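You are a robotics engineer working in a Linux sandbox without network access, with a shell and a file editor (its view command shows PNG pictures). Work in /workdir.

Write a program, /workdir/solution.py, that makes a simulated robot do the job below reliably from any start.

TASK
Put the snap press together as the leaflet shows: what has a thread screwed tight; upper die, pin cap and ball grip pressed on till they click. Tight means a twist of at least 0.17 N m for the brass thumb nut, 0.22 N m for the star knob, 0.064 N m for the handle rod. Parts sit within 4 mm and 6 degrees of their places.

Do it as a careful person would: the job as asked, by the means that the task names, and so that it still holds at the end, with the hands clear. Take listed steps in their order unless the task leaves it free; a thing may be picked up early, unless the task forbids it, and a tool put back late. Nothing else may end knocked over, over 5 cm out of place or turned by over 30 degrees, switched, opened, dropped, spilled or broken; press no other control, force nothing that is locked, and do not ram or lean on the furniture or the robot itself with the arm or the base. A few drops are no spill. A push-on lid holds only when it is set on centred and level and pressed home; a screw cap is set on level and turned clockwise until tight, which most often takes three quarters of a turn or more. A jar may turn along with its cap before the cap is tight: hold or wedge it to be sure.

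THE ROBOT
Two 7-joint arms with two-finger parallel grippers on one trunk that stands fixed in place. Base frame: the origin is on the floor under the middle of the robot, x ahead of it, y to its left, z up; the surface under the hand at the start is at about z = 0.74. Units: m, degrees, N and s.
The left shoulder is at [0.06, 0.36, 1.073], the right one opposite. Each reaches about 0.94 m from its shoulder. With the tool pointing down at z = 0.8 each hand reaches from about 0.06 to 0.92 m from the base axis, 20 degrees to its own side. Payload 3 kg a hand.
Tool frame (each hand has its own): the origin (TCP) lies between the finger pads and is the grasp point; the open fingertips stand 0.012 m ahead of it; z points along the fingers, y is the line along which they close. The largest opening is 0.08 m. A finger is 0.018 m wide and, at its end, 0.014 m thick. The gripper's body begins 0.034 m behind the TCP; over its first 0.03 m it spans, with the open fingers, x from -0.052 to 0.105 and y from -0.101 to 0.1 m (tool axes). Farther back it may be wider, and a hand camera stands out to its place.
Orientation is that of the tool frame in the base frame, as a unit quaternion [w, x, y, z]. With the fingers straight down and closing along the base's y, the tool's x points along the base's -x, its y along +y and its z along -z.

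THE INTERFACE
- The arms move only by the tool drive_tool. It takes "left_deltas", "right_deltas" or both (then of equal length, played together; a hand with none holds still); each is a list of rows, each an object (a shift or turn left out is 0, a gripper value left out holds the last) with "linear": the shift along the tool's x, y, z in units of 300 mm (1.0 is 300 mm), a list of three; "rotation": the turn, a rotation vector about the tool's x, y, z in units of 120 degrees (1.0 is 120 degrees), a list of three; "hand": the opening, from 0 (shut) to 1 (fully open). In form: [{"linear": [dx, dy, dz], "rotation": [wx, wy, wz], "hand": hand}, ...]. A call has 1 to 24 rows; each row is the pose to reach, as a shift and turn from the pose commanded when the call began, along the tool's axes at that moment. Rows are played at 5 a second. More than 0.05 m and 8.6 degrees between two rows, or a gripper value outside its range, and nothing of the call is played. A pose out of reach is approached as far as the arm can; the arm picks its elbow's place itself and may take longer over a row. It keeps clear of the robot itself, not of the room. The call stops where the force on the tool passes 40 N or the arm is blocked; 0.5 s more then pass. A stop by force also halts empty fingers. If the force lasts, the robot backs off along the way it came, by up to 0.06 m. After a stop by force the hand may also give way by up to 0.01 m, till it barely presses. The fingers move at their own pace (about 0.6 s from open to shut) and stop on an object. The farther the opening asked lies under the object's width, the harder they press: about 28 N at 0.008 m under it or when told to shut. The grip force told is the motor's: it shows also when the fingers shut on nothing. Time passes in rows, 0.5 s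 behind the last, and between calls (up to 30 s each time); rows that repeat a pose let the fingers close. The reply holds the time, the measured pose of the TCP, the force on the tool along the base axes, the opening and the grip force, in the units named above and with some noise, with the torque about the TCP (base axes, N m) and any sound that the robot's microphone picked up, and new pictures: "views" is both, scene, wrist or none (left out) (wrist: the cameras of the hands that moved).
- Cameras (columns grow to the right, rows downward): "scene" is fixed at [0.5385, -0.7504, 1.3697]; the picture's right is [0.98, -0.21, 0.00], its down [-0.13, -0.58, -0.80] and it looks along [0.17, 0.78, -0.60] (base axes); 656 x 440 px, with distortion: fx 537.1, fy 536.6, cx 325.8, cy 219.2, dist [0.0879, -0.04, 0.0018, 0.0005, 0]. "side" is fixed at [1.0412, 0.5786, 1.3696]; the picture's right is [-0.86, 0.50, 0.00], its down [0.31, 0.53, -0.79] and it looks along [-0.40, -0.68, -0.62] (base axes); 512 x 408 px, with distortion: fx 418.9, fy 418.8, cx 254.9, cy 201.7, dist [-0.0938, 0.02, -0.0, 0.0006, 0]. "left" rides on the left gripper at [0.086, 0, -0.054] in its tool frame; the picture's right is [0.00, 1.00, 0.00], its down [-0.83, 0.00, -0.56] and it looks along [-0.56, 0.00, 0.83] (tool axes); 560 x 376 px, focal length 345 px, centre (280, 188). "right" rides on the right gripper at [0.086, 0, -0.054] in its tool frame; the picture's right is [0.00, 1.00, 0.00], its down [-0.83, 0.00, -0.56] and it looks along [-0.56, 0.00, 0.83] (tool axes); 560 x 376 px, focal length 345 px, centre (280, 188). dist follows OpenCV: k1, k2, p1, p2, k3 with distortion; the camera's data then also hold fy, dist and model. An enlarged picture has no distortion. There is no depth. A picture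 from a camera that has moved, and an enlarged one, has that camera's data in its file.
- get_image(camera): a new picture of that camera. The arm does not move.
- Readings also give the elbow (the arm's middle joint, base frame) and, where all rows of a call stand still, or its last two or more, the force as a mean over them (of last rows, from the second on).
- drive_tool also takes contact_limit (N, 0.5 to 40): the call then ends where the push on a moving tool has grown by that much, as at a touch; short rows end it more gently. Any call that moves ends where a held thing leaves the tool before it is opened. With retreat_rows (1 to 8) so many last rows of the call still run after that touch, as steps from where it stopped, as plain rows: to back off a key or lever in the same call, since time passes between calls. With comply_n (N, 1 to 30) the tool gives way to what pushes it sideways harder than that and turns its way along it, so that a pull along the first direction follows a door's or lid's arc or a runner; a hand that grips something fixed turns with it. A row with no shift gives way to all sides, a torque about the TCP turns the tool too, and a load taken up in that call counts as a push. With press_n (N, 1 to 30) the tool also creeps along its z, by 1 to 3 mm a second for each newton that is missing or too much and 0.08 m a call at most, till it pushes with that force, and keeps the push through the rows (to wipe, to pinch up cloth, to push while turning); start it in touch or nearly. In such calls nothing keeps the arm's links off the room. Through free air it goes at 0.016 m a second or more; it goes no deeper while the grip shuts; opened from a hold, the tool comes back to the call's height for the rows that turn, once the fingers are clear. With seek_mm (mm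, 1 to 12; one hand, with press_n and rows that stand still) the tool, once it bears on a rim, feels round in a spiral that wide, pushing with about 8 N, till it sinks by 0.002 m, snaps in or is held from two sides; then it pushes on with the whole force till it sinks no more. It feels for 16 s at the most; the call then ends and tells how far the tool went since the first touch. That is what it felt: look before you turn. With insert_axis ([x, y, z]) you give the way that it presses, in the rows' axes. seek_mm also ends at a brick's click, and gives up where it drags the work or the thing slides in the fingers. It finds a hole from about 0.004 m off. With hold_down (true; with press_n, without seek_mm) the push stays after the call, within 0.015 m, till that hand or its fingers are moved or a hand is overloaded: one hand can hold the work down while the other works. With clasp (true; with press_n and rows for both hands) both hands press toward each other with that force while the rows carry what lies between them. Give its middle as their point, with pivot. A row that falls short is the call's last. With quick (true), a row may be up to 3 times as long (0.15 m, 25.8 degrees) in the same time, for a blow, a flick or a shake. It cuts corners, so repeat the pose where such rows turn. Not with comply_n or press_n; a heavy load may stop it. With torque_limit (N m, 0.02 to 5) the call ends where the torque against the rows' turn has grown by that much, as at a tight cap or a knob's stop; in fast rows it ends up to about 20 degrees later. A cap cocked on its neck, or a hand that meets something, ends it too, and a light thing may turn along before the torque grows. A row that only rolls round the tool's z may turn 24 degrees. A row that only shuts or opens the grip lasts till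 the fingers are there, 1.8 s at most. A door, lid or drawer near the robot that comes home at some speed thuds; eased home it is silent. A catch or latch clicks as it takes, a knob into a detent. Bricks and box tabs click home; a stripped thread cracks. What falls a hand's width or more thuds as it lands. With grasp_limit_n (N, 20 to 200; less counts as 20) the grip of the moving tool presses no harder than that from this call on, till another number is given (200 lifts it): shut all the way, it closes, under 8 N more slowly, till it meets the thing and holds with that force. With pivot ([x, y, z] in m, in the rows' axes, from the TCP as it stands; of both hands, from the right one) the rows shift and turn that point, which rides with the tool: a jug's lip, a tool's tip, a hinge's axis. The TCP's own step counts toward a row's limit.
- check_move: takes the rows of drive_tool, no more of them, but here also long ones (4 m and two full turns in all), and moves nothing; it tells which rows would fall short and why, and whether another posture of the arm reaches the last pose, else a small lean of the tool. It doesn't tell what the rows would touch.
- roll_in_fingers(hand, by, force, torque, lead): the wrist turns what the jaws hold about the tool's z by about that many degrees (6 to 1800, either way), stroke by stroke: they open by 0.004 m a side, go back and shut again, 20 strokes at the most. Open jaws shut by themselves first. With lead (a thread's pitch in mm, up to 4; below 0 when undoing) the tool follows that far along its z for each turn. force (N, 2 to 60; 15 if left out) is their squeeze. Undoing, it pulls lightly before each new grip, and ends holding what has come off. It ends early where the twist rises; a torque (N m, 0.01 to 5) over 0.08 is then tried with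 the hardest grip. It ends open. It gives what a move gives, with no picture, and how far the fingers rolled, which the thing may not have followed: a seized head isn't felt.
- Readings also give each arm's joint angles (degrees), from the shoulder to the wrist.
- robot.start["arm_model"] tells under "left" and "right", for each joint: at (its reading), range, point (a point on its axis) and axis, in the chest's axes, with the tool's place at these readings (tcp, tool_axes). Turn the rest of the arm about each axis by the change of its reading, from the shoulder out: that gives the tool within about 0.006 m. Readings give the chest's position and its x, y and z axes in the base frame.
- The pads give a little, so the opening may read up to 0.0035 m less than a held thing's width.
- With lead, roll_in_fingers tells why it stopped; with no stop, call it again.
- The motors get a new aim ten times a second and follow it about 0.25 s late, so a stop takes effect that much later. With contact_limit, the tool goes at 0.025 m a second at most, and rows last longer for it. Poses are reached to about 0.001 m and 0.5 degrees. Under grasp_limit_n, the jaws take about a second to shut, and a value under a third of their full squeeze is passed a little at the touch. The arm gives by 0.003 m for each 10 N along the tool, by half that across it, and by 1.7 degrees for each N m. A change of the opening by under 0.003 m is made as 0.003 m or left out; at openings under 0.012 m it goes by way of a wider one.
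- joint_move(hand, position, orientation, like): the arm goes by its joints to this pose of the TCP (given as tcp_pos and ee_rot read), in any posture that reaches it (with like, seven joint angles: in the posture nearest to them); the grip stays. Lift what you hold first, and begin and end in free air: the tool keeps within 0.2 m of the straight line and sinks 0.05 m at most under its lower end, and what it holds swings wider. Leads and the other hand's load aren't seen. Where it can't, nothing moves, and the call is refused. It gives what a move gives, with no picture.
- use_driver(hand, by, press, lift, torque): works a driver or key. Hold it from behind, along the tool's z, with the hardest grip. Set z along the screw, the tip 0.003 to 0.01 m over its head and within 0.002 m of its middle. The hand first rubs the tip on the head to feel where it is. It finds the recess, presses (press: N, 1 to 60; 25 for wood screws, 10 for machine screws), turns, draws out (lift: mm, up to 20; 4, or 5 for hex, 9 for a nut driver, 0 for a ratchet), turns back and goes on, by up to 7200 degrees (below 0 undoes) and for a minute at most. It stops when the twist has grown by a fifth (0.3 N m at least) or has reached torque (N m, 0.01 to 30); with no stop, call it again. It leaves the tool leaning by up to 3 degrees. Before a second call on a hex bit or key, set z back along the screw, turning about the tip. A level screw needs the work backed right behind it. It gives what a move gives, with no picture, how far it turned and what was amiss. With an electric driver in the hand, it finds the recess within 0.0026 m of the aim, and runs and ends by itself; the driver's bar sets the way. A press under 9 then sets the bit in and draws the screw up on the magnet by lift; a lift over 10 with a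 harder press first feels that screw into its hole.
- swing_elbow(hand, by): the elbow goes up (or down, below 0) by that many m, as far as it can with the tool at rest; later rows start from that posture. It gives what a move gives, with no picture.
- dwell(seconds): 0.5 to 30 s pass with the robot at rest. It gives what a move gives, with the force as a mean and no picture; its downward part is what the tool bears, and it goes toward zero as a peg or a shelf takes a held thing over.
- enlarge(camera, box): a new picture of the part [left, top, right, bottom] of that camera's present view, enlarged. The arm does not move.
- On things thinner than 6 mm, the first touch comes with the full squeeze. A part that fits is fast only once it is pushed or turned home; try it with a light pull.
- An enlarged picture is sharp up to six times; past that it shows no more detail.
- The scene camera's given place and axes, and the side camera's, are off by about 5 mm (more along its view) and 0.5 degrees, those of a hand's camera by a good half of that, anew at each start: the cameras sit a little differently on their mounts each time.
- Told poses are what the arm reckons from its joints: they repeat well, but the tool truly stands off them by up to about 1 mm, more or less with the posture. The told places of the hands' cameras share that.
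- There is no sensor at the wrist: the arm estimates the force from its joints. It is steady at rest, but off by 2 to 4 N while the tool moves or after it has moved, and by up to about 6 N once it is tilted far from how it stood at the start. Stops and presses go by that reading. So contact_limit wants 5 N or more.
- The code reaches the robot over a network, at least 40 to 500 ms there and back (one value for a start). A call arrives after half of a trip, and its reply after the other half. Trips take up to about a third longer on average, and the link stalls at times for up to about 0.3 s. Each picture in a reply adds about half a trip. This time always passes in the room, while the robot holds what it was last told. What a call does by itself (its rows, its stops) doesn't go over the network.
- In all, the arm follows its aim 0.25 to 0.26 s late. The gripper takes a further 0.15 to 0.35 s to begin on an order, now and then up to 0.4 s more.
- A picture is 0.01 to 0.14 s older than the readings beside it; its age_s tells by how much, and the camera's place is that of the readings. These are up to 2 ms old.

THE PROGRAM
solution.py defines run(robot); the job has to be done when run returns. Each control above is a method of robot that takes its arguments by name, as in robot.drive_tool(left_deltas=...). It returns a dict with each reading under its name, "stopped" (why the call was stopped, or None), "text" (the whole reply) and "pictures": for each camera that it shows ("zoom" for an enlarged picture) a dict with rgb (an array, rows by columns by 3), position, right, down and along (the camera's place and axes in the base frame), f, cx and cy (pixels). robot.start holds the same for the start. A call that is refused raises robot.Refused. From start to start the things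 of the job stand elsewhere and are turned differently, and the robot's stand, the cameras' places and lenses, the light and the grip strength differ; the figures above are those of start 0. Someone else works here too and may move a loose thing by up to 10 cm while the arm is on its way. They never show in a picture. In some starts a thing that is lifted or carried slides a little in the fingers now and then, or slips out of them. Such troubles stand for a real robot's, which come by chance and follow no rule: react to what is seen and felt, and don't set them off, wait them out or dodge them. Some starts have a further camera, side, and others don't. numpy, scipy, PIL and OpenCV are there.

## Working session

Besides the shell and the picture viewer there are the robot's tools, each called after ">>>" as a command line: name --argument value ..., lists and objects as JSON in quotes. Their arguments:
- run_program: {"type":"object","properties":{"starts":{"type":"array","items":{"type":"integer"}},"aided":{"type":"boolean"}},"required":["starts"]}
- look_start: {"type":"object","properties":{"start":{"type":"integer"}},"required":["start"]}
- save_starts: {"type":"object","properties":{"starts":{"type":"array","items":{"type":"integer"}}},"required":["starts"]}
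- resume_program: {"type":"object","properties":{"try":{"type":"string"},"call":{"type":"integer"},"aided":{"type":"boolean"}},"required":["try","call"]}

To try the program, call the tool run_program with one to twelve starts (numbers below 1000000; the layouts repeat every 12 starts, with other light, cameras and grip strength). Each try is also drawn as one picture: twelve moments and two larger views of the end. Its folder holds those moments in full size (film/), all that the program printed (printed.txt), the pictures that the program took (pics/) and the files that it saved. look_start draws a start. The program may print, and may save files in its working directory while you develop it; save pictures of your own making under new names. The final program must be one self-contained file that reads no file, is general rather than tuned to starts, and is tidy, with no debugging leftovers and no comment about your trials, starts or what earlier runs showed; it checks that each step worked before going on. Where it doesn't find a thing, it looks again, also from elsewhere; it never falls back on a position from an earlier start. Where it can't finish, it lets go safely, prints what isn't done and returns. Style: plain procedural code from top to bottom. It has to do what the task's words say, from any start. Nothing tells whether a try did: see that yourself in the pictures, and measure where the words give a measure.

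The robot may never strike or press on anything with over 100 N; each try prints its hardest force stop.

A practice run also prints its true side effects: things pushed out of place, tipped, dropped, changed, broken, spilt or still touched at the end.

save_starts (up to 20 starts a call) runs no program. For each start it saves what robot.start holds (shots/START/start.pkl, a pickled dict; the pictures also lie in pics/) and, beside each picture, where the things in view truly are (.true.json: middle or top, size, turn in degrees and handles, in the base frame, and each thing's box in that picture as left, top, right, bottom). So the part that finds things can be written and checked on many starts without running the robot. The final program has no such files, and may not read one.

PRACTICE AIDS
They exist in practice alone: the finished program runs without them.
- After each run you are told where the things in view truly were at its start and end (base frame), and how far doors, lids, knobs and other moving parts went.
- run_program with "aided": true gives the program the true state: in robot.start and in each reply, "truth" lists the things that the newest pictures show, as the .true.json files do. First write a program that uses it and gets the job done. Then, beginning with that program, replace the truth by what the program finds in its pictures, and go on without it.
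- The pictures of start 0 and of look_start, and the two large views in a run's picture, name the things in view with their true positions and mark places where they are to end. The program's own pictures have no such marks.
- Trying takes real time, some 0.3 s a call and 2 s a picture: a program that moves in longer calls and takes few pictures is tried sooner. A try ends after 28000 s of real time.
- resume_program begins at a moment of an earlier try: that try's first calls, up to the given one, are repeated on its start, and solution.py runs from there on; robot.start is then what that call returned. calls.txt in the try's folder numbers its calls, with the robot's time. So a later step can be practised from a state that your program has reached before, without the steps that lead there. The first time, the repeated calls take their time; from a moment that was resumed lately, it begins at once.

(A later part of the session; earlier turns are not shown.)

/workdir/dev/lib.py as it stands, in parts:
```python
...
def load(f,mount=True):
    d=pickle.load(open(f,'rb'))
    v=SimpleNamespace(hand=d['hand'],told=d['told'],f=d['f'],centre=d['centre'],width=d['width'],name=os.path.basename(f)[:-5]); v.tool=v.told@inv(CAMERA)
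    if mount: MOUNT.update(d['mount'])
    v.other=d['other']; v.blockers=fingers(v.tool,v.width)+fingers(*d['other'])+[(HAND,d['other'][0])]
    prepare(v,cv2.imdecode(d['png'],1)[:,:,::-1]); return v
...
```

```bash
cd /workdir; cat src/f_plan.py
```

```text
# ---------------------------------------------------------------- planning moves

def posture(hand, tool, lift=0.5):
    """The mm of reach to spare, the wrist's bend, its roll from the middle of its range, and the forearm's pose.

    The arm picks its elbow's place itself, so the forearm's slope is only known as a share, lift, of the steepest.
    """
    along, flange = tool[:3, 2], apply(tool, -207 * Z)
    back = unit(ARMS[hand].shoulder - flange)
    for _ in range(2):
        wrist = flange + 88 * unit(back - along * (back @ along))
        span, line = norm(ARMS[hand].shoulder - wrist), unit(ARMS[hand].shoulder - wrist)
        slope = lift * (0.2 + np.arccos(min(1, (span ** 2 + 393 ** 2 - 327 ** 2) / (2 * span * 393))))
        back = np.cos(slope) * line + np.sin(slope) * unit(Z - line * line[2])
    x, y, z = -back @ tool[:3, :3]
    hinge = SIDE[hand] * unit(tool[:3, :3] @ (-y, x, 0))
    forearm = shift(*wrist)
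    forearm[:3, :3] = np.c_[np.cross(hinge, back), hinge, back]
    return 718 - span, np.degrees(np.arccos(z)), wrap(np.degrees(np.arctan2(-SIDE[hand] * y, -x)) + 45), forearm


def strain(hand, *tools):
    """How awkward the worst of these poses is for the arm; infinite where one is out of reach."""
    spare, bend, roll = np.array([posture(hand, tool)[:3] for tool in tools]).T
    spare, bend, roll = spare.min(), bend.min(), abs(roll).max()
    if spare < 0 or bend < 10 or roll > 152:
        return np.inf
    flange = min(apply(tool, -207 * Z)[2] for tool in tools) - JOB.table
    return (40 * ramp(spare, 22, 0) + 30 * ramp(bend, 35, 10) + 15 * ramp(roll, 115, 152) + roll / 40
            + 60 * ramp(flange, 105, 50))


def hand_at(tool, opening):
    return [(HAND, tool), *fingers(tool, opening)]


def room(mine, things, limit):
    """How far these bodies are from the things and from the table, up to a limit."""
    lowest = min((shape.feelers @ pose[2, :3]).min() + pose[2, 3] for shape, pose in mine)
    return gap(mine, things, min(limit, lowest - JOB.table))


def elbow_room(hand, tool, things):
    return room([(FOREARM, posture(hand, tool, lift)[3]) for lift in (0.2, 0.8)], things, 35)


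def crowding(hand, tool, way, opening, things):
    """The cost of what is near the arm at that pose and on its straight way out; infinite if they touch."""
    least = 9.0
    for distance in dict.fromkeys([0, *np.linspace(min(8, norm(way)), norm(way), 2 + int(norm(way) / 15))]):
        mine = hand_at(shift(*(unit(way) * distance)) @ tool, opening)
        nearest = min(room(mine[:1], things, least + 2) - 2, room(mine[1:], things, least))
        if nearest < (1.5 if distance else 0.6):
            return np.inf
        least = min(least, nearest if distance else least)
    forearm = elbow_room(hand, tool, things)
    return 25 * ramp(least, 6, 1.5) + 5 * ramp(least, 9, 6) + (60 * ramp(forearm, 35, 10) if forearm > 12 else np.inf)


def sweep(hand, start, goal):
    """Poses from start to goal, with the wrist on a straight line and rolling the way that its joint allows."""
    tip = rotvec(swing(start[:3, 2], goal[:3, 2]))
    twist = rotvec(inv(turn(*tip) @ start) @ goal)[2]
    ends = [apply(pose, -207 * Z) for pose in (start, goal)]
    routes = []
    for roll in twist, twist - np.copysign(360, twist):
        count = int(max(abs(roll) / 16, norm(tip) / 8, norm(ends[1] - ends[0]) / 40)) + 1
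        routes.append([placed(turn(*(tip * s)) @ start @ turn(z=roll * s), ends[0] + (ends[1] - ends[0]) * s)
                       @ shift(z=207) for s in np.linspace(0, 1, count + 1)])
    return min(routes, key=lambda route: max(155, *(abs(posture(hand, pose)[2]) for pose in route)))


def reachable(hand, route):
    picks = np.unique(np.linspace(0, len(route) - 1, 24).round().astype(int))
    reply = JOB.robot.check_move(**{hand + "_deltas": as_rows(hand, [route[k] for k in picks])})
    note("check", reply["text"][:400])
    return "fall short" not in reply["text"]


def route_to(hand, goal, opening):
    """The lowest way that keeps the hand and its load clear of everything; it ends before any overhang."""
    arm, other = ARMS[hand], ARMS[OTHER[hand]]
    things = bodies(arm.holds) + hand_at(other.pose, other.width)

    def clearance(tool, limit=22):
        load = [(SHAPES[arm.holds], tool @ arm.grip)] if arm.holds else []
        return room(hand_at(tool, max(opening, arm.width)) + load + [(FOREARM, posture(hand, tool)[3])], things, limit)

    def in_the_open(tool):
        back = -unit(tool[:3, 2] * (1, 1, 0))
        for distance, least in (0, 1), (35, 9), (50, 9), (70, 9), (100, 5):
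            out = shift(*(back * distance)) @ tool
            if all(clearance(shift(z=rise) @ out, least) >= least for rise in range(6, 100, 6)):
                return out
        return tool

    ends = in_the_open(arm.aim), in_the_open(goal)
    needed, heights = min(map(clearance, ends)) - 1, [end[2, 3] for end in ends]
    for height in [min(heights), *np.arange(max(heights), JOB.table + 520, 30)]:
        route = sweep(hand, *(shift(z=max(0, height - end[2, 3])) @ end for end in ends))
        between = route[1:-1] + [blend(a, b, 0.5) for a, b in zip(route, route[1:])]
        if all(clearance(pose) > (needed if len(route) < 3 else 20) for pose in between):
            return [ends[0], *route, ends[1]]
    raise Trouble(f"the {hand} hand has no clear way")


def travel(hand, goal, way=(0, 0, 0), opening=None):
    """Takes the hand to where it hovers, that way off its goal."""
    arm, route = ARMS[hand], route_to(hand, shift(*way) @ goal, opening or 0)
    if not reachable(hand, route + [goal]):
        raise Trouble(f"the {hand} arm cannot follow its way")
    reply = move(hand, *route, opening=opening, rest=1)
    note("travel", hand, arm.pose[:3, 3] - route[-1][:3, 3], reply[hand + "_joint angles"])
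    if not reply["stopped"] and norm(arm.pose[:3, 3] - route[-1][:3, 3]) > 1.5:
        reply = move(hand, route[-1], rest=2)
        note("travel again", arm.pose[:3, 3] - route[-1][:3, 3])
    if reply["stopped"] or norm(arm.pose[:3, 3] - route[-1][:3, 3]) > 4 + arm.doubt:
        raise Trouble(f"the {hand} arm did not get where it was sent")
    settle(hand)


def park(hand):
    spot = shift(480, 450 * SIDE[hand], JOB.table + 310) @ DOWN
    if norm(ARMS[hand].aim[:3, 3] - spot[:3, 3]) > 20:
        travel(hand, spot)


def cheapest(options, extra_cost):
    """Of (cost, option) pairs, the one that is cheapest with its extra cost, which takes long to work out."""
    best = np.inf, None
    for cost, option in sorted(options, key=lambda pair: pair[0]):
        if cost >= best[0]:
            break
        best = min(best, (cost + extra_cost(option), option), key=lambda pair: pair[0])
    return best


# ---------------------------------------------------------------- planning grips

# Where each part goes: what carries it, its pose on that, and how far it goes in.
SEATS = {
    "holder": ("base", shift(RAM_X, 0, 20.5), 10.3),
    "lower die": ("holder", shift(z=12.6), 9),
    "fence": ("base", shift(STUD_X, 0, 19.8), 21.8),
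    "first nut": ("base", shift(STUD_X, STUD_Y, 29.7), 11.9),
    "second nut": ("base", shift(STUD_X, -STUD_Y, 29.7), 11.9),
    "spacer": ("base", shift(COLUMN_X, 0, 64.8), 91),
    "head": ("base", shift(HEAD_X, 0, 99.8), 56),
    "collar": ("base", shift(COLUMN_X, 0, 134.8), 21),
    "knob": ("base", shift(COLUMN_X, 0, 142.7), 13),
    "spring": ("head", shift(RAM_X - HEAD_X, 0, 34.8), 4),
    "ram": ("head", shift(RAM_X - HEAD_X, 0, -10.8), 70),
    "upper die": ("ram", shift(z=10) @ turn(y=180), 10),
    "lever": ("head", shift(PIVOT_X - LEVER_HOLE_X, 0, PIVOT_Z - 12), 24.5),
    "pin": ("head", shift(PIVOT_X, -28, PIVOT_Z) @ turn(x=-90), 46),
    "cap": ("pin", shift(z=9) @ turn(y=180), 9),
    "rod": ("lever", shift(LEVER_STUD_X, 0, 24), 12),
    "ball": ("rod", shift(z=64.8), 12),
}
THREADS = {"first nut": (6.0, 0.17), "second nut": (6.0, 0.17), "knob": (5.0, 0.22), "rod": (5.0, 0.064)}  # turns, N m
STEADIED = ("upper die", "cap")
PROUD = {"first nut": 6, "second nut": 6, "knob": 6, "rod": 6, "pin": 24, "spacer": 27}     # short of the seat when first let go

# Where each part may be gripped: the middle of the pads in the part's frame, the width there, the part's turn
# under a hand that closes along its y, and where the hand comes from (0 is the part's top, 180 its foot).
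HOLDS = {
    "holder": [((0, 0, 22.7), 30, 0, 0)],
    "lower die": [((0, 0, 20.2), 17, 0, 0)],
    "fence": [((0, y, 10.7), 21.8, 90, 0) for y in (-34, 34)],
    "first nut": [((0, 0, 12.7), 24.7, 0, 0)],
    "second nut": [((0, 0, 12.7), 24.7, 0, 0)],
    "spacer": [((0, 0, 35), 28, 0, 0)],
    "head": [((-6, 0, 80), 35.9, yaw, 0) for yaw in (0, 180)],
    "collar": [((0, 0, 10.5), 33, 0, 0)],
    "knob": [((0, 0, 21.5), 32.5, 0, 0)],
    "spring": [((0, 0, 22), 22.8, 0, 0)],
    "ram": [((0, 0, 79.5), 25, 0, 0), ((0, 0, 24), 16, 0, 180)],
    "upper die": [((0, 0, 21.5), 13, 0, 0), ((0, 0, -0.7), 7, 0, 180), ((-3, 0, 20), 13, 0, -90)],
    "lever": [((-8, 0, 15), 16, yaw, 0) for yaw in (0, 180)],
    "pin": [((0, 0, 56.5), 16, 0, 0), ((0, 0, 35), 8, 0, 90), ((0, 0, 35), 8, 0, -90)],
    "cap": [((0, 0, 13.5), 16, 0, 0)],
    "rod": [((0, 0, 55), 14, 0, 0)],
    "ball": [((0, 0, 13.3), 32, 0, 0)],
}
LOOSE_HOLDS = {"spacer": [((0, 0, 31), 39, yaw, 0) for yaw in (30, 45, 60)]}    # only to bring a part nearer
LEANS = (0, 7, -7, 14, -14, 21, -21, 30, -30, 40, 50, 58)
UP = 48.0 * Z


def spins(name, pose, step=15):
    """The poses that the part's symmetry makes the same as this one."""
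    return [pose @ turn(z=spin) for spin in range(0, 360, KEYED.get(name, step))]


@functools.cache
def grips_on(name):
    """Every grip on a part: its cost, the part's pose in the tool, the spot and width held, and if it is firm."""
    grips = []
    for hold, lean, short in itertools.product(HOLDS[name] + LOOSE_HOLDS.get(name, []), LEANS, (0, 5)):
        spot, width, yaw, side = hold
        corner = 4.7 * (np.cos(np.radians(lean)) + abs(np.sin(np.radians(lean))) - 1) * (name != "ball")
        pads = shift(short * np.sign(lean), 0, corner) @ turn(y=lean) @ DOWN
        pose = shift(z=PAD_MIDDLE) @ inv(shift(*spot) @ turn(z=yaw) @ turn(y=side) @ pads)
        firm = hold in HOLDS[name] and not short
        if (lean >= 30 or not short) and gap(hand_at(np.eye(4), width + 8), [(SHAPES[name], pose)], 1) >= 1:
            grips.append(SimpleNamespace(cost=0.8 * abs(lean) + 15 * (not firm), pose=pose, spot=spot, width=width,
                                         firm=firm, lean=lean))
    return grips


def seat_of(name, proud=True):
    """Where the part is first let go, or else where it ends, and the way from there out to where it hovers."""
    carrier, local, depth = SEATS[name]
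    short = PROUD.get(name, 0) * proud
    seat = POSES[carrier] @ local @ shift(z=short)
    return seat, seat[:3, 2] * (depth - short + (2.5 if name == "upper die" else 7))


def best_pose(hand, name, grip, pose, way, step=15, avoid=()):
    """The cost and the best pose of a tool that has this grip on the part at that pose."""
    others, shape = bodies(name) + list(avoid), SHAPES[name]
    marks = apply(pose, shape.middle + np.outer((-0.3, 0, 0.45), (0, 0, shape.high[2] - shape.low[2])))

    def extra_cost(tool):
        cost = crowding(hand, tool, way, grip.width + (9 if way is UP else 5), others)
        return cost if cost == np.inf else cost + 8 * hidden(marks, apply(tool, CAMERA[:3, 3]) + way, others).sum()

    tools = [spun @ inv(grip.pose) for spun in spins(name, pose, step)]
    return cheapest([(strain(hand, tool, shift(*way) @ tool), tool) for tool in tools], extra_cost)


def best_stroke(hand, name, grip):
    """The cost, the tool's first pose and the length of the best clockwise stroke that screws the part on."""
    seat, way = seat_of(name, proud=False)
    others = bodies(name)
    tools = [seat @ turn(z=-spin) @ inv(grip.pose) for spin in range(0, 360, 10)]
    costs = np.array([strain(hand, tool, shift(*way) @ tool) for tool in tools])
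    costs += [cost < np.inf and crowding(hand, tool, way / 3, grip.width + 8, others) for cost, tool in zip(costs, tools)]
    cost, first, stroke = min((np.roll(costs, -first)[:stroke // 10 + 1].max() + 3000 / stroke, first, stroke)
                              for first in range(36) for stroke in range(30, 221, 10))
    return cost, shift(*(unit(way) * PROUD[name])) @ tools[first], stroke


def best_hold(hand, name):
    """The grip, the tool's pose and the way out for holding a part that sits in the press by its head."""
    pose, way = POSES[name], 35 * POSES[name][:3, 2]
    options = [(grip.cost, grip) for grip in grips_on(name) if grip.firm and grip.spot == HOLDS[name][0][0]]
    _, grip = cheapest(options, lambda option: best_pose(hand, name, option, pose, way)[0])
    return grip, grip and best_pose(hand, name, grip, pose, way)[1], way


def helpers(name):
    """For each hand that can fit the part, the bodies of the other hand where that has to steady what takes it."""
    if name not in STEADIED:
        return {hand: [] for hand in HANDS}
    holds = {hand: best_hold(OTHER[hand], SEATS[name][0]) for hand in HANDS}
    return {hand: hand_at(tool, grip.width + 9) for hand, (grip, tool, _) in holds.items() if grip}


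def best_seating(hand, name, grip, helper, step=15):
    if hand not in helper:
        return np.inf, None
    if name in THREADS:
        return best_stroke(hand, name, grip)[:2]
    return best_pose(hand, name, grip, *seat_of(name), step, helper[hand])


def best_meeting(giver, held, grip):
    """The cost and both tools' poses for passing a part in the air, from the grip it is held in to a new one."""
    taker, options = OTHER[giver], []
    for spin in range(0, 360, 90):
        relative = held.pose @ turn(z=spin + wrap(yaw_of(inv(held.pose) @ turn(z=90)), 90)) @ inv(grip.pose)
        if relative[2, 2] < 0.3:
            across = swing(unit(relative[:3, 2] - Z), SIDE[giver] * Y)
            for pitch in range(0, 360, 15):
                tool = shift(560, 0, JOB.table + 240) @ turn(y=pitch) @ across
                cost = strain(giver, tool) + strain(taker, tool @ relative) + 10 * tool[2, 2] + 10
                options.append((cost if tool[2, 2] < 0.2 else np.inf, (tool, tool @ relative)))

    def extra_cost(tools):
        return (crowding(giver, tools[0], -20 * tools[0][:3, 2], held.width + 6, hand_at(tools[1], grip.width))
                + crowding(taker, tools[1], -20 * tools[1][:3, 2], grip.width + 9, hand_at(tools[0], held.width)))

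    return cheapest(options, extra_cost)


def free_spots(name):
    """Poses on bare table: some near the part that one arm reaches with ease, and some that both arms reach."""
    grid = np.mgrid[570:860:20, -440:441:20, JOB.table:JOB.table + 1].reshape(3, -1).T
    space = np.min([depth_outside(shape, apply(inv(pose), grid + 6 * Z)) for shape, pose in bodies(name)], axis=0)
    space -= norm(SHAPES[name].high[:2])
    nearer, farther = np.sort([norm(grid[:, :2] - arm.shoulder[:2]) for arm in ARMS.values()], axis=0)
    cost = np.where(space < 25, np.inf, norm(grid - POSES[name][:3, 3]) + 8 * np.maximum(0, 80 - space))
    spots = []
    for span in nearer, farther, nearer, farther:
        spots.append(shift(*grid[(cost + 5 * np.maximum(0, span - 740)).argmin()]))
        cost[norm(grid - spots[-1][:3, 3]) < 90] += 1000
    return spots


def present_grip(hand):
    arm = ARMS[hand]
    return SimpleNamespace(pose=arm.grip, width=arm.width + 1, firm=True, cost=0, lean=None)


def plan_fetch(name):
    """The cheapest chain of stages, (hand, grip) or (None, pose on the table), that takes a part to its seat."""
    holding = [(hand, present_grip(hand)) for hand in HANDS if ARMS[hand].holds == name]
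    held, helper = list(itertools.product(HANDS, grips_on(name))), helpers(name)
    stands = [] if name in RACKED else [LAID_OUT[name]]
    rests = [(None, spot @ turn(z=yaw) @ stand) for spot in free_spots(name) for stand in stands
             for yaw in range(0, KEYED.get(name, 1), 15)]

    def link_cost(stage, following):
        if following is None:
            return best_seating(stage[0], name, stage[1], helper)[0]
        if stage[0] and following[0]:
            return best_meeting(*stage, following[1])[0]
        (hand, grip), (_, pose) = (stage, following) if stage[0] else (following, stage)
        return best_pose(hand, name, grip, pose, UP)[0]

    order, done = itertools.count(), set()
    queue = [(0.0, next(order), holding or [(None, POSES[name])], True)]
    while queue:
        cost, _, chain, priced = heapq.heappop(queue)
        if id(chain[-1]) in done or cost == np.inf:
            continue
        if not priced:      # links take long to price, so that waits until they come up
            heapq.heappush(queue, (cost + link_cost(*chain[-2:]), next(order), chain, True))
        elif chain[-1] is None:
            note("PLAN", name, cost, [(s[0], s[1].lean, s[1].width, s[1].firm) if s[0] else s[1][:2, 3] for s in chain[:-1]])
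            return chain[1:-1]
        else:
            done.add(id(chain[-1]))
            hand, grip = chain[-1]
            links = [(stage[1].cost + 70 * bool(hand), stage) for stage in held if stage[0] != hand]
            if hand:
                links += [(40 + k / len(rests), rest) for k, rest in enumerate(rests)] + [(0, None)] * grip.firm
            for extra, stage in links:
                heapq.heappush(queue, (cost + extra, next(order), chain + [stage], False))
    raise Trouble(f"there is no way to carry the {name}")
```

```bash
cd /workdir; cat src/g_work.py; cat dev/hooks.py dev/build.sh dev/log.sh dev/plan.py dev/show.py dev/lib.py
```

```text
# ---------------------------------------------------------------- handling parts

def bounds(name, pose, margin):
    shape = SHAPES[name]
    return apply(pose, box(*np.c_[shape.low - margin, shape.high + margin]))


def close_in(hand, goal, way, distances):
    """Nears a pose against the way in steps."""
    for distance in distances:
        reply = move(hand, shift(*(unit(way) * distance)) @ goal, pace=12)
        note("close_in", distance, ARMS[hand].pose[:3, 3] - ARMS[hand].aim[:3, 3], rotvec(ARMS[hand].pose @ inv(goal)), ARMS[hand].force)
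        if reply["stopped"]:
            raise Trouble(f"the {hand} hand was stopped on its way in")
        settle(hand)


def set_opening(hand, opening, **options):
    return move(hand, ARMS[hand].aim, opening=opening, **options)


def grasp(hand, name, grip, tool, pose, way):
    """Goes in to the tool's pose and shuts the hand on the part, which is at that pose."""
    arm = ARMS[hand]
    close_in(hand, tool, way, (30, 0))
    set_opening(hand, 0)
    note("gripped", arm.width, grip.width, arm.force)
    if not -4 < arm.width - grip.width < 2:
        raise Trouble(f"the grip on the {name} failed")
    arm.holds, arm.grip = name, inv(arm.pose) @ pose
    arm.grip = shift(y=-apply(arm.grip, grip.spot)[1]) @ arm.grip


def take(hand, name, grip):
    """Looks closely at a loose part, grips it and lifts it."""
    tool = best_pose(hand, name, grip, POSES[name], UP)[1]
    if tool is None:
        raise Trouble(f"the {name} cannot be gripped as planned")
    park(OTHER[hand])
    travel(hand, tool, UP, opening=grip.width + 9)
    view = photograph(hand, bounds(name, POSES[name], 7))
    sights = [(view, np.eye(4), members_of(name), bodies(name))]
    pose, seen = fit(sights, POSES[name], [3, 3, 0.3, 0, 0, 4 * (name in PERIODS)])
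    note("take", name, seen, six(pose), six(pose) - six(POSES[name]))
    if seen < 0.35:
        raise Trouble(f"the {name} is not where it was")
    tool, POSES[name] = pose @ inv(POSES[name]) @ tool, pose
    grasp(hand, name, grip, tool, pose, UP)
    if name in JOB.in_rack:
        JOB.in_rack.remove(name)
    move(hand, shift(*UP) @ ARMS[hand].aim, pace=15)
    note("lifted", ARMS[hand].width, ARMS[hand].force)


def look_at_grip(hand, views=None):
    arm = ARMS[hand]
    views = views or [photograph(hand, bounds(arm.holds, arm.pose @ arm.grip, 4))]
    sights = [(view, arm.pose, members_of(arm.holds), bodies(arm.holds)) for view in views]
    grip, seen = fit(sights, arm.grip, [1, 0.2, 1, 0.2, 2, 0.2], pivot=PAD_MIDDLE * Z)
    note("grip", seen, six(grip @ inv(arm.grip)))
    if seen < 0.3:
        raise Trouble(f"the {arm.holds} does not show in the hand")
    arm.grip = grip
    return views


def let_go(hand, way):
    arm = ARMS[hand]
    if arm.holds not in FITTED:
        POSES[arm.holds] = arm.pose @ arm.grip
    arm.holds = None
    set_opening(hand, arm.width + 6.4)
    move(hand, shift(*way) @ arm.aim, pace=15, rest=1)
    note("let go", arm.pose[:3, 3] - arm.aim[:3, 3])
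    settle(hand)


def hand_over(giver, grip):
    """Passes the held part to the other hand, which takes it in that grip."""
    arm, taker = ARMS[giver], OTHER[giver]
    name = arm.holds
    tools = best_meeting(giver, present_grip(giver), grip)[1]
    if tools is None:
        raise Trouble(f"the {name} cannot be passed on as it is held")
    on_part = inv(tools[0] @ arm.grip) @ tools[1]
    way = -45 * tools[1][:3, 2]
    travel(giver, tools[0])
    travel(taker, tools[1], way, opening=grip.width + 9)
    own = look_at_grip(giver)[0]
    part = bounds(name, arm.pose @ arm.grip, 4)
    view = photograph(taker, np.vstack([part, apply(arm.pose, box((-12, 12), (-32, 32), (-20, 14)))]))
    view.blockers = view.blockers[:2]
    members = [(SHAPES[name], arm.grip), *fingers(np.eye(4), arm.width)]
    there, seen = fit([(view, np.eye(4), members, [])], arm.pose, [1.5, 1.5, 1.5, 0.3, 0.3, 0.3])
    note("meeting", seen, six(inv(arm.pose) @ there))
    view.blockers += fingers(there, arm.width)
    sights = [(own, arm.pose, members_of(name), []), (view, there, members_of(name), [])]
    held, seen = fit(sights, arm.grip, [1, 0.2, 1, 0.2, 1, 0.2], pivot=PAD_MIDDLE * Z)
    note("both", seen, six(held @ inv(arm.grip)))
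    grasp(taker, name, grip, there @ held @ on_part, there @ held, way)
    let_go(giver, -60 * arm.aim[:3, 2])
    move(giver, shift(y=130 * SIDE[giver]) @ arm.aim)


def carried_by(name):
    """The fitted part and all that it carries."""
    return [name] + [part for child in FITTED[1:] if SEATS[child][0] == name for part in carried_by(child)]


def look_at_press(hand, spot, name):
    """Updates the press's pose from pictures that show the spot and the part; gives the pictures."""
    arm = ARMS[hand]
    near = np.vstack([spot + box((-16, 16), (-16, 16), (-12, 5)),
                      bounds(name, arm.pose @ arm.grip if arm.holds else POSES[name], 3)])
    views = [photograph(hand), photograph(hand, near)]
    loose = SEATS[name][0]
    for carrier, spread in {loose: [0.7, 0.7, 0.3, 0, 0, 0.5], "base": [2, 2, 1, 0.1, 0.1, 0.6]}.items().__reversed__():
        parts = carried_by(carrier)
        members = [(SHAPES[part], POSES[part]) for part in parts]
        change, seen = fit([(view, np.eye(4), members, bodies(*parts)) for view in views], np.eye(4), spread, pivot=spot)
        note("press", carrier, seen, apply(change, spot) - spot, rotvec(change))
        if seen > 0.3:
            level = shift(*apply(change, spot)) @ turn(z=yaw_of(change)) @ shift(*-spot)
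            POSES.update({part: level @ POSES[part] for part in parts})
        elif carrier == "base":
            raise Trouble("the press is not where it was")
    return views


def aligned(name, seat, pose):
    """Of the seat's turns that suit the part, the one nearest to the pose."""
    spin = yaw_of(inv(seat) @ pose)
    return seat @ turn(z=spin - (wrap(spin, KEYED[name]) if name in KEYED else 0))


def take_hold(hand, name):
    """Grips a part that sits in the press by its head; gives the way out."""
    pose, (grip, tool, way) = POSES[name], best_hold(hand, name)
    if grip is None:
        raise Trouble(f"the {name} cannot be held in its place")
    note("hold", name, grip.lean, tool[:3, 2], tool[:3, 0])
    travel(hand, tool, way, opening=grip.width + 9)
    look_at_press(hand, apply(pose, grip.spot), name)
    grasp(hand, name, grip, POSES[name] @ inv(pose) @ tool, POSES[name], way)
    return way


def line_up(hand):
    """Brings the held part before its seat; gives the tool's pose for when it is home, and the way out."""
    arm = ARMS[hand]
    name = arm.holds
    seat, way = seat_of(name)
    cost, tool = best_seating(hand, name, present_grip(hand), helpers(name), 5)
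    if cost == np.inf:
        raise Trouble(f"the {name} cannot be put in place as it is held")
    note("seating", name, tool[:3, 2], tool[:3, 0])
    travel(hand, tool, way)
    if name in STEADIED:
        take_hold(OTHER[hand], SEATS[name][0])
    depth = SEATS[name][2] - PROUD.get(name, 0)
    mouth = apply(seat, (COLUMN_X - HEAD_X) * X * (name == "head") + depth * Z)
    look_at_grip(hand, look_at_press(hand, mouth, name))
    seat, way = seat_of(name)
    home = aligned(name, seat, arm.pose @ arm.grip) @ inv(arm.grip)
    close_in(hand, home, way, (norm(way), depth + 2))
    return home, way


def short_of(hand, home, way):
    return (ARMS[hand].pose[:3, 3] - home[:3, 3]) @ unit(way)


def advance(hand, way, distance, pace, limit):
    return move(hand, shift(*(-unit(way) * distance)) @ ARMS[hand].aim, pace=pace, contact_limit=limit)


def seek(hand, way, force):
    arm = ARMS[hand]
    return move(hand, arm.aim, rest=2, press_n=force, seek_mm=3, insert_axis=(-unit(way) @ arm.aim[:3, :3]).tolist())


def slide_home(hand, home, way):
    arm = ARMS[hand]
    beyond = 0 if arm.holds in PROUD.keys() - THREADS - set(FITTED) else -3
    for _ in range(3):
        for stop_at, pace in (short_of(hand, home, way) - 5, 1.2), (3, 3.5), (beyond, 1.0):
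            if short_of(hand, home, way) > stop_at + 0.5:
                reply = advance(hand, way, short_of(hand, home, way) - stop_at, pace, 7)
                note("slide", arm.pose[:3, 3] - home[:3, 3], arm.force)
                if reply["stopped"]:
                    break
        if short_of(hand, home, way) < 2.5:
            return
        seek(hand, way, 10)
        note("SEEK", arm.pose[:3, 3] - home[:3, 3], arm.force)
    if short_of(hand, home, way) > 2.5:
        note(f"THE {arm.holds} does not go home")


def check_seated(hand, name):
    views = look_at_press(hand, apply(POSES[name], SHAPES[name].middle), name)
    seat = aligned(name, seat_of(name, proud=False)[0], POSES[name])
    sights = [(view, np.eye(4), members_of(name), bodies(name)) for view in views]
    pose, seen = fit(sights, seat, [1, 1, 1, 0.5, 0.5, 2 * (name in PERIODS)])
    note("SEATED", name, seen, six(inv(seat) @ pose))
    POSES[name] = seat
    if name not in FITTED:
        FITTED.append(name)


def set_down(hand, pose):
    tool = best_pose(hand, ARMS[hand].holds, present_grip(hand), pose, UP, 5)[1]
    if tool is None:
        raise Trouble(f"the {ARMS[hand].holds} cannot be set down as it is held")
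    travel(hand, tool, UP)
    close_in(hand, tool, UP, [4])
    advance(hand, UP, 6, 1.0, 6)
    let_go(hand, UP)


def fetch(name):
    """Gets the part into a hand in a grip that suits its seat; gives that hand."""
    holder = next((hand for hand in HANDS if ARMS[hand].holds == name), None)
    for hand, target in plan_fetch(name):
        if not hand:
            set_down(holder, target)
        elif holder:
            hand_over(holder, target)
        else:
            take(hand, name, target)
        holder = hand
    return holder


def screw_tight(hand):
    """Screws on the held part stroke by stroke, until the fingers slip on it and its twist is felt."""
    arm = ARMS[hand]
    name, opening = arm.holds, arm.width + 8
    turns, twist = THREADS[name]
    stroke = best_stroke(hand, name, present_grip(hand))[2]
    seat = aligned(name, seat_of(name)[0], arm.pose @ arm.grip)
    arm.holds = None

    def tool(spin, turned):
        return seat @ shift(z=-PROUD[name] * min(1, turned / 360 / turns)) @ turn(z=-spin) @ inv(arm.grip)

    def twist_felt():
        play({hand: [tool(0, turned)] * 2}, [opening] * 2)
        reply = play({hand: [tool(spin, turned) for spin in (0, 4, 8, 12)]}, [0] * 4, torque_limit=1.1 * twist)
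        set_opening(hand, opening)
        return bool(reply["stopped"])

    arc = np.linspace(0, stroke, 2 + stroke // 21)
    for turned in range(0, int(360 * (turns + 4)), stroke):
        rows = [tool(spin, turned + spin) for spin in arc] + [tool(spin, turned + stroke) for spin in arc[::-1]]
        reply = play({hand: rows}, [0] * len(arc) + [opening] * len(arc), quick=True)
        note("~~stroke", turned, arm.pose[:3, 3] - arm.aim[:3, 3], TRUTH(reply, name))
        if reply["stopped"]:
            raise Trouble(f"the hand was stopped while it turned the {name}")
        if turned > 360 * turns and all(twist_felt() for _ in range(3)):
            note("tight", name, stroke, turned)
            POSES[name] = seat @ shift(z=-PROUD[name])
            move(hand, shift(*UP) @ arm.aim, pace=15, rest=1)
            settle(hand)
            return
    raise Trouble(f"the {name} does not get tight")


def press_home(hand, home, way):
    arm = ARMS[hand]
    advance(hand, way, short_of(hand, home, way) + 3, 1.2, 6)
    note("touch", arm.pose[:3, 3] - home[:3, 3], arm.force)
    for force in 12, 18, 25:
        reply = seek(hand, way, force)
        note("PRESS", force, arm.pose[:3, 3] - home[:3, 3], arm.force, ARMS[OTHER[hand]].force, TRUTH(reply, arm.holds), [k for k in reply if "left" not in k and "right" not in k])
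        if "click" in reply["text"]:
            break
    move(hand, shift(*(unit(way) * 0.25 * force)) @ arm.aim)
    note("eased", arm.pose[:3, 3] - home[:3, 3], arm.force)
    arm.aim = arm.pose


def put_on(name):
    hand = fetch(name)
    home, way = line_up(hand)
    if name in ("upper die", "cap", "ball"):
        press_home(hand, home, way)
    else:
        slide_home(hand, home, way)
    if name in THREADS:
        screw_tight(hand)
    elif name == "upper die":
        let_go(hand, -45 * unit(home[:3, 2] * (1, 1, 0)) - 5 * Z)
    else:
        let_go(hand, unit(way) * np.clip(norm(way), 35, 70))
    if ARMS[OTHER[hand]].holds:
        let_go(OTHER[hand], -35 * unit(way))
    if name == "pin":
        FITTED.append(name)
        hand = "left"
        park("right")
        way = take_hold(hand, name)
        slide_home(hand, shift(*(-unit(way) * PROUD[name])) @ ARMS[hand].aim, way)
        let_go(hand, way)
    check_seated(hand, name)


def first_look():
    views = [view_of(hand, JOB.robot.start["pictures"][hand]) for hand in HANDS]
    for left, right in ((690, 320, 18), (640, -20, 10)), ((640, 110, 10), (680, -230, 18)):
        move_both({hand: [shift(x, y, JOB.table + 330) @ turn(y=lean) @ DOWN]
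                   for hand, (x, y, lean) in zip(HANDS, (left, right))}, rest=1)
        views += [photograph(hand) for hand in HANDS]
    for hand in HANDS:
        calibrate(hand, views)
    detect(["base"], views)
    match_cameras(views)
    POSES.clear()
    detect(list(SHAPES), views)


# ---- development hooks
import pickle, time, traceback, os
np.set_printoptions(precision=2, suppress=True, linewidth=200)
_N = SimpleNamespace(pic=0, call=0, t=0.0)
def six(T): return np.r_[T[:3, 3], rotvec(T)]
def _f(a):
    if isinstance(a, (float, np.floating)): return '%.2f' % a
    if isinstance(a, (tuple, list)): return '(' + ' '.join(map(_f, a)) + ')'
    return str(a)
def note(*a):
    open('log.txt', 'a').write('%d|%.0f ' % (_N.call, _N.t) + ' '.join(map(_f, a)) + '\n')
_view_of = view_of
def view_of(hand, picture):
    v = _view_of(hand, picture)
    _N.pic += 1
    o = ARMS[OTHER[hand]]
    v.name = 'p%03d' % _N.pic
    pickle.dump(dict(hand=hand, told=v.told, f=v.f, centre=v.centre, width=v.width, other=(o.pose, o.width), mount=dict(MOUNT),
                     png=cv2.imencode('.png', v.image.astype(np.uint8)[:, :, ::-1])[1]), open(v.name + '.view', 'wb'))
    note('pic', v.name, hand)
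    return v
_fit = fit
_FITS = []
def _key(shape): return next((n for n, s in {**SHAPES, 'FINGER': FINGER, 'HAND': HAND}.items() if s is shape), None)
def fit(sights, pose, spread, *a, **k):
    r = _fit(sights, pose, spread, *a, **k)
    who = traceback.extract_stack()[-2].name
    if who not in ('candidates', 'calibrate', 'match_cameras'):
        _FITS.append(dict(who=who, call=_N.call, sights=[(v.name, fr, [(_key(s), p) for s, p in m], [(_key(s), p) for s, p in o]) for v, fr, m, o in sights],
                          pose=pose, spread=spread, a=a, k=k, result=r))
    return r
def extra(r):
    return ' | '.join(l for l in r['text'].split('\n') if l and not l.startswith(('left_', 'right_', 'chest', 'time_s')) and 'joints allow' not in l)
class Spy:
    def __init__(s, robot): s.r = robot; s.start = robot.start; s.Refused = robot.Refused
    def __getattr__(s, n):
        def call(**k):
            _N.call += 1
            r = getattr(s.r, n)(**k)
            _N.t = r.get('time_s', _N.t); _N.last = r
            if n not in ('get_image', 'enlarge', 'check_move') and extra(r): note('  >', n, {a: b for a, b in k.items() if 'deltas' not in a and 'axis' not in a}, extra(r)[:400])
            return r
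        return call
def save(tag):
    pickle.dump(_FITS, open('fits.pkl', 'wb'))
    st = dict(POSES=POSES, FITTED=FITTED, MOUNT=MOUNT, ARMS=ARMS, JOB={k: v for k, v in vars(JOB).items() if k != 'robot'}, call=_N.call, pic=_N.pic)
    pickle.dump(st, open('state_%s.pkl' % tag.replace(' ', '_'), 'wb')); note('STATE', tag)
def restore(robot, st):
    JOB.robot = robot; POSES.update(st['POSES']); FITTED[:] = st['FITTED']; MOUNT.update(st['MOUNT']); ARMS.update(st['ARMS'])
    vars(JOB).update(st['JOB']); _N.call = st['call']; _N.pic = st['pic']; read(robot.start)
STATE = None
def run(robot):
    robot = Spy(robot)
    try:
        if STATE: restore(robot, pickle.loads(STATE))
        work(robot)
    except Exception:
        note(traceback.format_exc()); print(traceback.format_exc()[-80:])
    save('end')
_TN={'press base':'base','die holder':'holder','cupped lower die':'lower die','cloth fence':'fence','square spacer':'spacer','press head':'head','clamp collar':'collar','return spring':'spring','press ram':'ram','lever block':'lever','pivot pin':'pin','brass thumb nut':'nut','star knob':'knob','brass upper die':'upper die','pin cap':'cap'}
def TRUTH(r,name):
    return [(np.array(t['centre'])*1000,t['yaw'],t['tilt']) for t in r.get('truth',[]) if name.endswith(_TN.get(t['name'],'?'))]
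#!/bin/bash
# build.sh experiment.py [state.pkl]
cd /workdir; cat src/*.py dev/hooks.py $1 > solution.py
if [ -n "$2" ]; then python3 -c "
import pickle,sys
b=open('$2','rb').read(); print('resume at call',pickle.loads(b)['call'],file=sys.stderr); print('STATE =',repr(b))" >> solution.py; fi
python3 -m py_compile solution.py
#!/bin/bash
# log.sh run [from call] [extra grep -v pattern]
awk -F'|' -v a=${2:-0} '!($1+0>0) || $1+0>=a' /workdir/runs/$1*/log.txt | grep -v -e claim -e ' pic ' -e 'in reach' -e '~~' -e "${3:-zzzz}" | sed 's/; the commanded pose.*//; s/the force on the tool changed by as much as was asked/touch/' | cut -c1-230
exec(open('/workdir/dev/lib.py').read())
LAST=[0]
def note(*a): LAST[0]=a
def world(s):
    st=pickle.load(open('/workdir/shots/%d/start.pkl'%s,'rb')); wake(SimpleNamespace(start=st)); POSES.clear(); FITTED[:]=['base']
    for n,T in truth(s): n=n if n!='nut' else 'second nut' if 'first nut' in POSES else 'first nut'; POSES[n]=T@LAID_OUT[n]
    POSES['rack']=POSES['upper die']@inv(RACKED['upper die']); POSES['rod']=POSES['rack']@RACKED['rod']
    for h in HANDS: ARMS[h].pose=ARMS[h].aim=shift(480,450*SIDE[h],1050)@DOWN
if __name__=='__main__':
  only=os.environ.get('ONLY')
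  for s in map(int,sys.argv[1:]):
    world(s); out=''
    for n in SEATS:
        if n in POSES and (not only or n in only.split(',')):
            t=time.time()
            try: ch=plan_fetch(n); d='c%.0f '%LAST[0][2]+'>'.join('%s%d%s'%(h[0],g.lean,'' if g.firm else '*') if h else 'T' for h,g in ch)
            except Trouble: d='NONE'
            out+='%s %s%s; '%(n[:6],d,' t%.0f'%(time.time()-t) if time.time()-t>4 else '')
        POSES[n]=seat_of(n,False)[0]
    print(s,out,flush=True)
def upto(s,name):
    world(s)
    for n in SEATS:
        if n==name: return
        POSES[n]=seat_of(n,False)[0]
def why(h,tool,op,name):
    H=hand_at(tool,op)
    return np.round(posture(h,tool)[:3]),'floor %.1f %.1f'%(room(H[:1],[],99),room(H[1:],[],99)),{n+k:round(g,1) for n in POSES if n!=name for k,m in (('/H',H[:1]),('/F',H[1:])) for g in [gap(m,[(SHAPES[n],POSES[n])],9)] if g<9}
# show.py run [who-filter] [from call] [to call]: overlays of the fits
exec(open('/workdir/dev/lib.py').read())
ALL={**SHAPES,'FINGER':FINGER,'HAND':HAND}
def fits_of(d): return pickle.load(open(d+'/fits.pkl','rb'))
def sights_of(d,f): return [(load('%s/%s.view'%(d,n)),fr,[(ALL[k],p) for k,p in m],[(ALL[k],p) for k,p in o]) for n,fr,m,o in f['sights']]
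def overlay(sight,pose,text=''):
    v,fr,m,o=sight; B=[(s,fr@pose@p) for s,p in m]
    px=np.vstack([outline(v,*b,B[:k]+B[k+1:]+o,most=300)[1] for k,b in enumerate(B)])
    return draw(v,np.vstack([px]*(1+500//max(1,len(px)))),text)
if __name__=='__main__':
    d=glob.glob('/workdir/runs/'+sys.argv[1]+'*')[0]; who=sys.argv[2] if len(sys.argv)>2 else ''; lo,hi=(list(map(int,sys.argv[3:5]))+[0,9999][len(sys.argv[3:5]):])
    ims=[]
    for f in fits_of(d):
        if any(w in f['who'] for w in who.split(',')) and lo<=f['call']<=hi:
            S=sights_of(d,f)
            for s in S[:1] if 'press' in f['who'] else S[-1:]: ims.append(overlay(s,f['result'][0],'%s %d %.2f'%(f['who'],f['call'],f['result'][1])))
    print(len(ims)); ims=ims[-12:]; mont(ims,3 if len(ims)>4 else 2 if len(ims)!=3 else 3,sc=1 if len(ims)<=9 else .9)
import glob,os,sys,pickle,time
for _f in sorted(glob.glob('/workdir/src/*.py')): exec(compile(open(_f).read(),_f,'exec'))
np.set_printoptions(precision=2,suppress=True,linewidth=170)
MOUNT.update(left=np.eye(4),right=np.eye(4))
def six(T): return np.r_[T[:3,3],rotvec(T)]
def load(f,mount=True):
    d=pickle.load(open(f,'rb'))
    v=SimpleNamespace(hand=d['hand'],told=d['told'],f=d['f'],centre=d['centre'],width=d['width'],name=os.path.basename(f)[:-5]); v.tool=v.told@inv(CAMERA)
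    if mount: MOUNT.update(d['mount'])
    v.other=d['other']; v.blockers=fingers(v.tool,v.width)+fingers(*d['other'])+[(HAND,d['other'][0])]
    prepare(v,cv2.imdecode(d['png'],1)[:,:,::-1]); return v
def draw(v,px=(),text=''):
    im=(255*(v.image[:,:,::-1]/255.)**.6).astype(np.uint8).copy()
    for u in px: cv2.circle(im,(int(round(u[0])),int(round(u[1]))),1 if len(px)<500 else 0,(0,0,255),-1)
    im=im[::-1,::-1].copy(); cv2.putText(im,v.name+' '+text,(3,14),0,.5,(0,255,255)); return im
def mont(ims,cols,out='/workdir/pics/m1.png',sc=1):
    ims=[cv2.resize(i,(int(560*sc),int(376*sc)),interpolation=cv2.INTER_AREA) for i in ims]
    while len(ims)%cols: ims.append(ims[0]*0)
    cv2.imwrite(out,np.vstack([np.hstack(ims[i:i+cols]) for i in range(0,len(ims),cols)]))
def last(): return sorted(glob.glob('/workdir/runs/*'))[-1]
import json
TN={'press base':'base','die holder':'holder','cupped lower die':'lower die','cloth fence':'fence','square spacer':'spacer','press head':'head','clamp collar':'collar','return spring':'spring','press ram':'ram','lever block':'lever','pivot pin':'pin','brass thumb nut':'nut','star knob':'knob','brass upper die':'upper die','pin cap':'cap'}
def truth(s):
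    out={}
    for f in glob.glob('/workdir/shots/%d/pics/*.true.json'%(s%12)):
        for t in json.load(open(f))['things']:
            if t['name'] in TN: out[TN[t['name']],tuple(t['centre'])]=shift(t['centre'][0]*1000,t['centre'][1]*1000,t['foot_top_z'][0]*1000)@turn(z=t['yaw']+90)
    return [(k[0],v) for k,v in out.items()]
```

```bash
cd /workdir; ls runs/023_start97; cat runs/023_start97/printed.txt; cat runs/023_start97/calls.txt | tail -5; cat runs/023_start97/log* | tail
```

```text
calls.txt
film
film.png
fits.pkl
log.txt
printed.txt
solution.py
state_end.pkl
cannot follow its way")
<run_path>.Trouble: the right arm cannot follow its way

453 978.9 s drive_tool
454 980.2 s drive_tool
455 982.4 s drive_tool
456 983.9 s drive_tool
457 988.1 s check_move
    home, way = line_up(hand)
                ~~~~~~~^^^^^^
  File "solution.py", line 1229, in line_up
    travel(hand, tool, way)
    ~~~~~~^^^^^^^^^^^^^^^^^
  File "solution.py", line 840, in travel
    raise Trouble(f"the {hand} arm cannot follow its way")
<run_path>.Trouble: the right arm cannot follow its way

457|0 STATE end
```

```bash
cd /workdir; head -8 runs/023_start97/log.txt; cat dev/fk.py; python3 -c "
import pickle
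st=pickle.load(open('shots/1/start.pkl','rb'))
import pprint
pprint.pprint(st['arm_model']['right'],width=200)
"
```

```text
456|0 PLAN upper die 59.16 ((right None 12.80 True))
456|0 seating upper die [ 0.99 -0.01 -0.12] [ 0.12 -0.01  0.99]
457|0 check right hand would fall short: row 22, 23 (row 22: joint 2, 7 at its end (1 is at the shoulder); short by 0.177 m and 1.0 degrees; another posture of the arm reaches the last pose)
457|0 Traceback (most recent call last):
  File "solution.py", line 1449, in run
    work(robot)
    ~~~~^^^^^^^
  File "solution.py", line 1458, in work
__name__='x'
exec(open('/workdir/dev/plan.py').read())
import re
world(0); AM=JOB.robot.start['arm_model']
def fk(h,q):
    m=AM[h]; T=shift(0,0,1072.8); out=[]
    for k in range(7):
        p=np.array(m['point'][k])*1000; a=np.array(m['axis'][k]); out.append((apply(T,p),T[:3,:3]@a))
        T=T@shift(*p)@turn(*(a*(q[k]-m['at'][k])))@shift(*-p)
    t=shift(*(np.array(m['tcp'])*1000)); t[:3,:3]=np.array(m['tool_axes']).T
    return T@t,out
def logged(pat):
    Q=[]
    for f in glob.glob(pat):
        for l in open(f):
            m=re.search(r'travel (left|right) .*\((.*)\)',l)
            if m: Q.append((m[1],np.array(m[2].split(),float)))
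    return Q
{'at': [5.12, 3.61, 4.8, 110.69, -0.33, 65.72, 9.97],
 'axis': [[0.0, 0.0, 1.0], [-0.0892, 0.996, 0.0], [0.0627, 0.0056, 0.998], [-0.172, 0.9851, 0.0053], [0.8976, 0.1589, -0.4112], [-0.1743, 0.9847, 0.0], [-0.0001, 0.0, -1.0]],
 'point': [[0.06, -0.36, 0.0], [0.06, -0.36, 0.0], [0.0798, -0.3582, 0.3154], [0.1609, -0.344, 0.3102], [0.5391, -0.2776, 0.2275], [0.5391, -0.2776, 0.2275], [0.6257, -0.2622, 0.1205]],
 'range': [[-164.0, 164.0], [-99.0, 99.0], [-164.0, 164.0], [6.0, 174.0], [-164.0, 164.0], [-33.0, 179.0], [-209.0, 119.0]],
 'slides': [False, False, False, False, False, False, False],
 'tcp': [0.6257, -0.2622, 0.0205],
 'tool_axes': [[-1.0, -0.0011, 0.0001], [-0.0011, 1.0, 0.0], [-0.0001, 0.0, -1.0]]}
```

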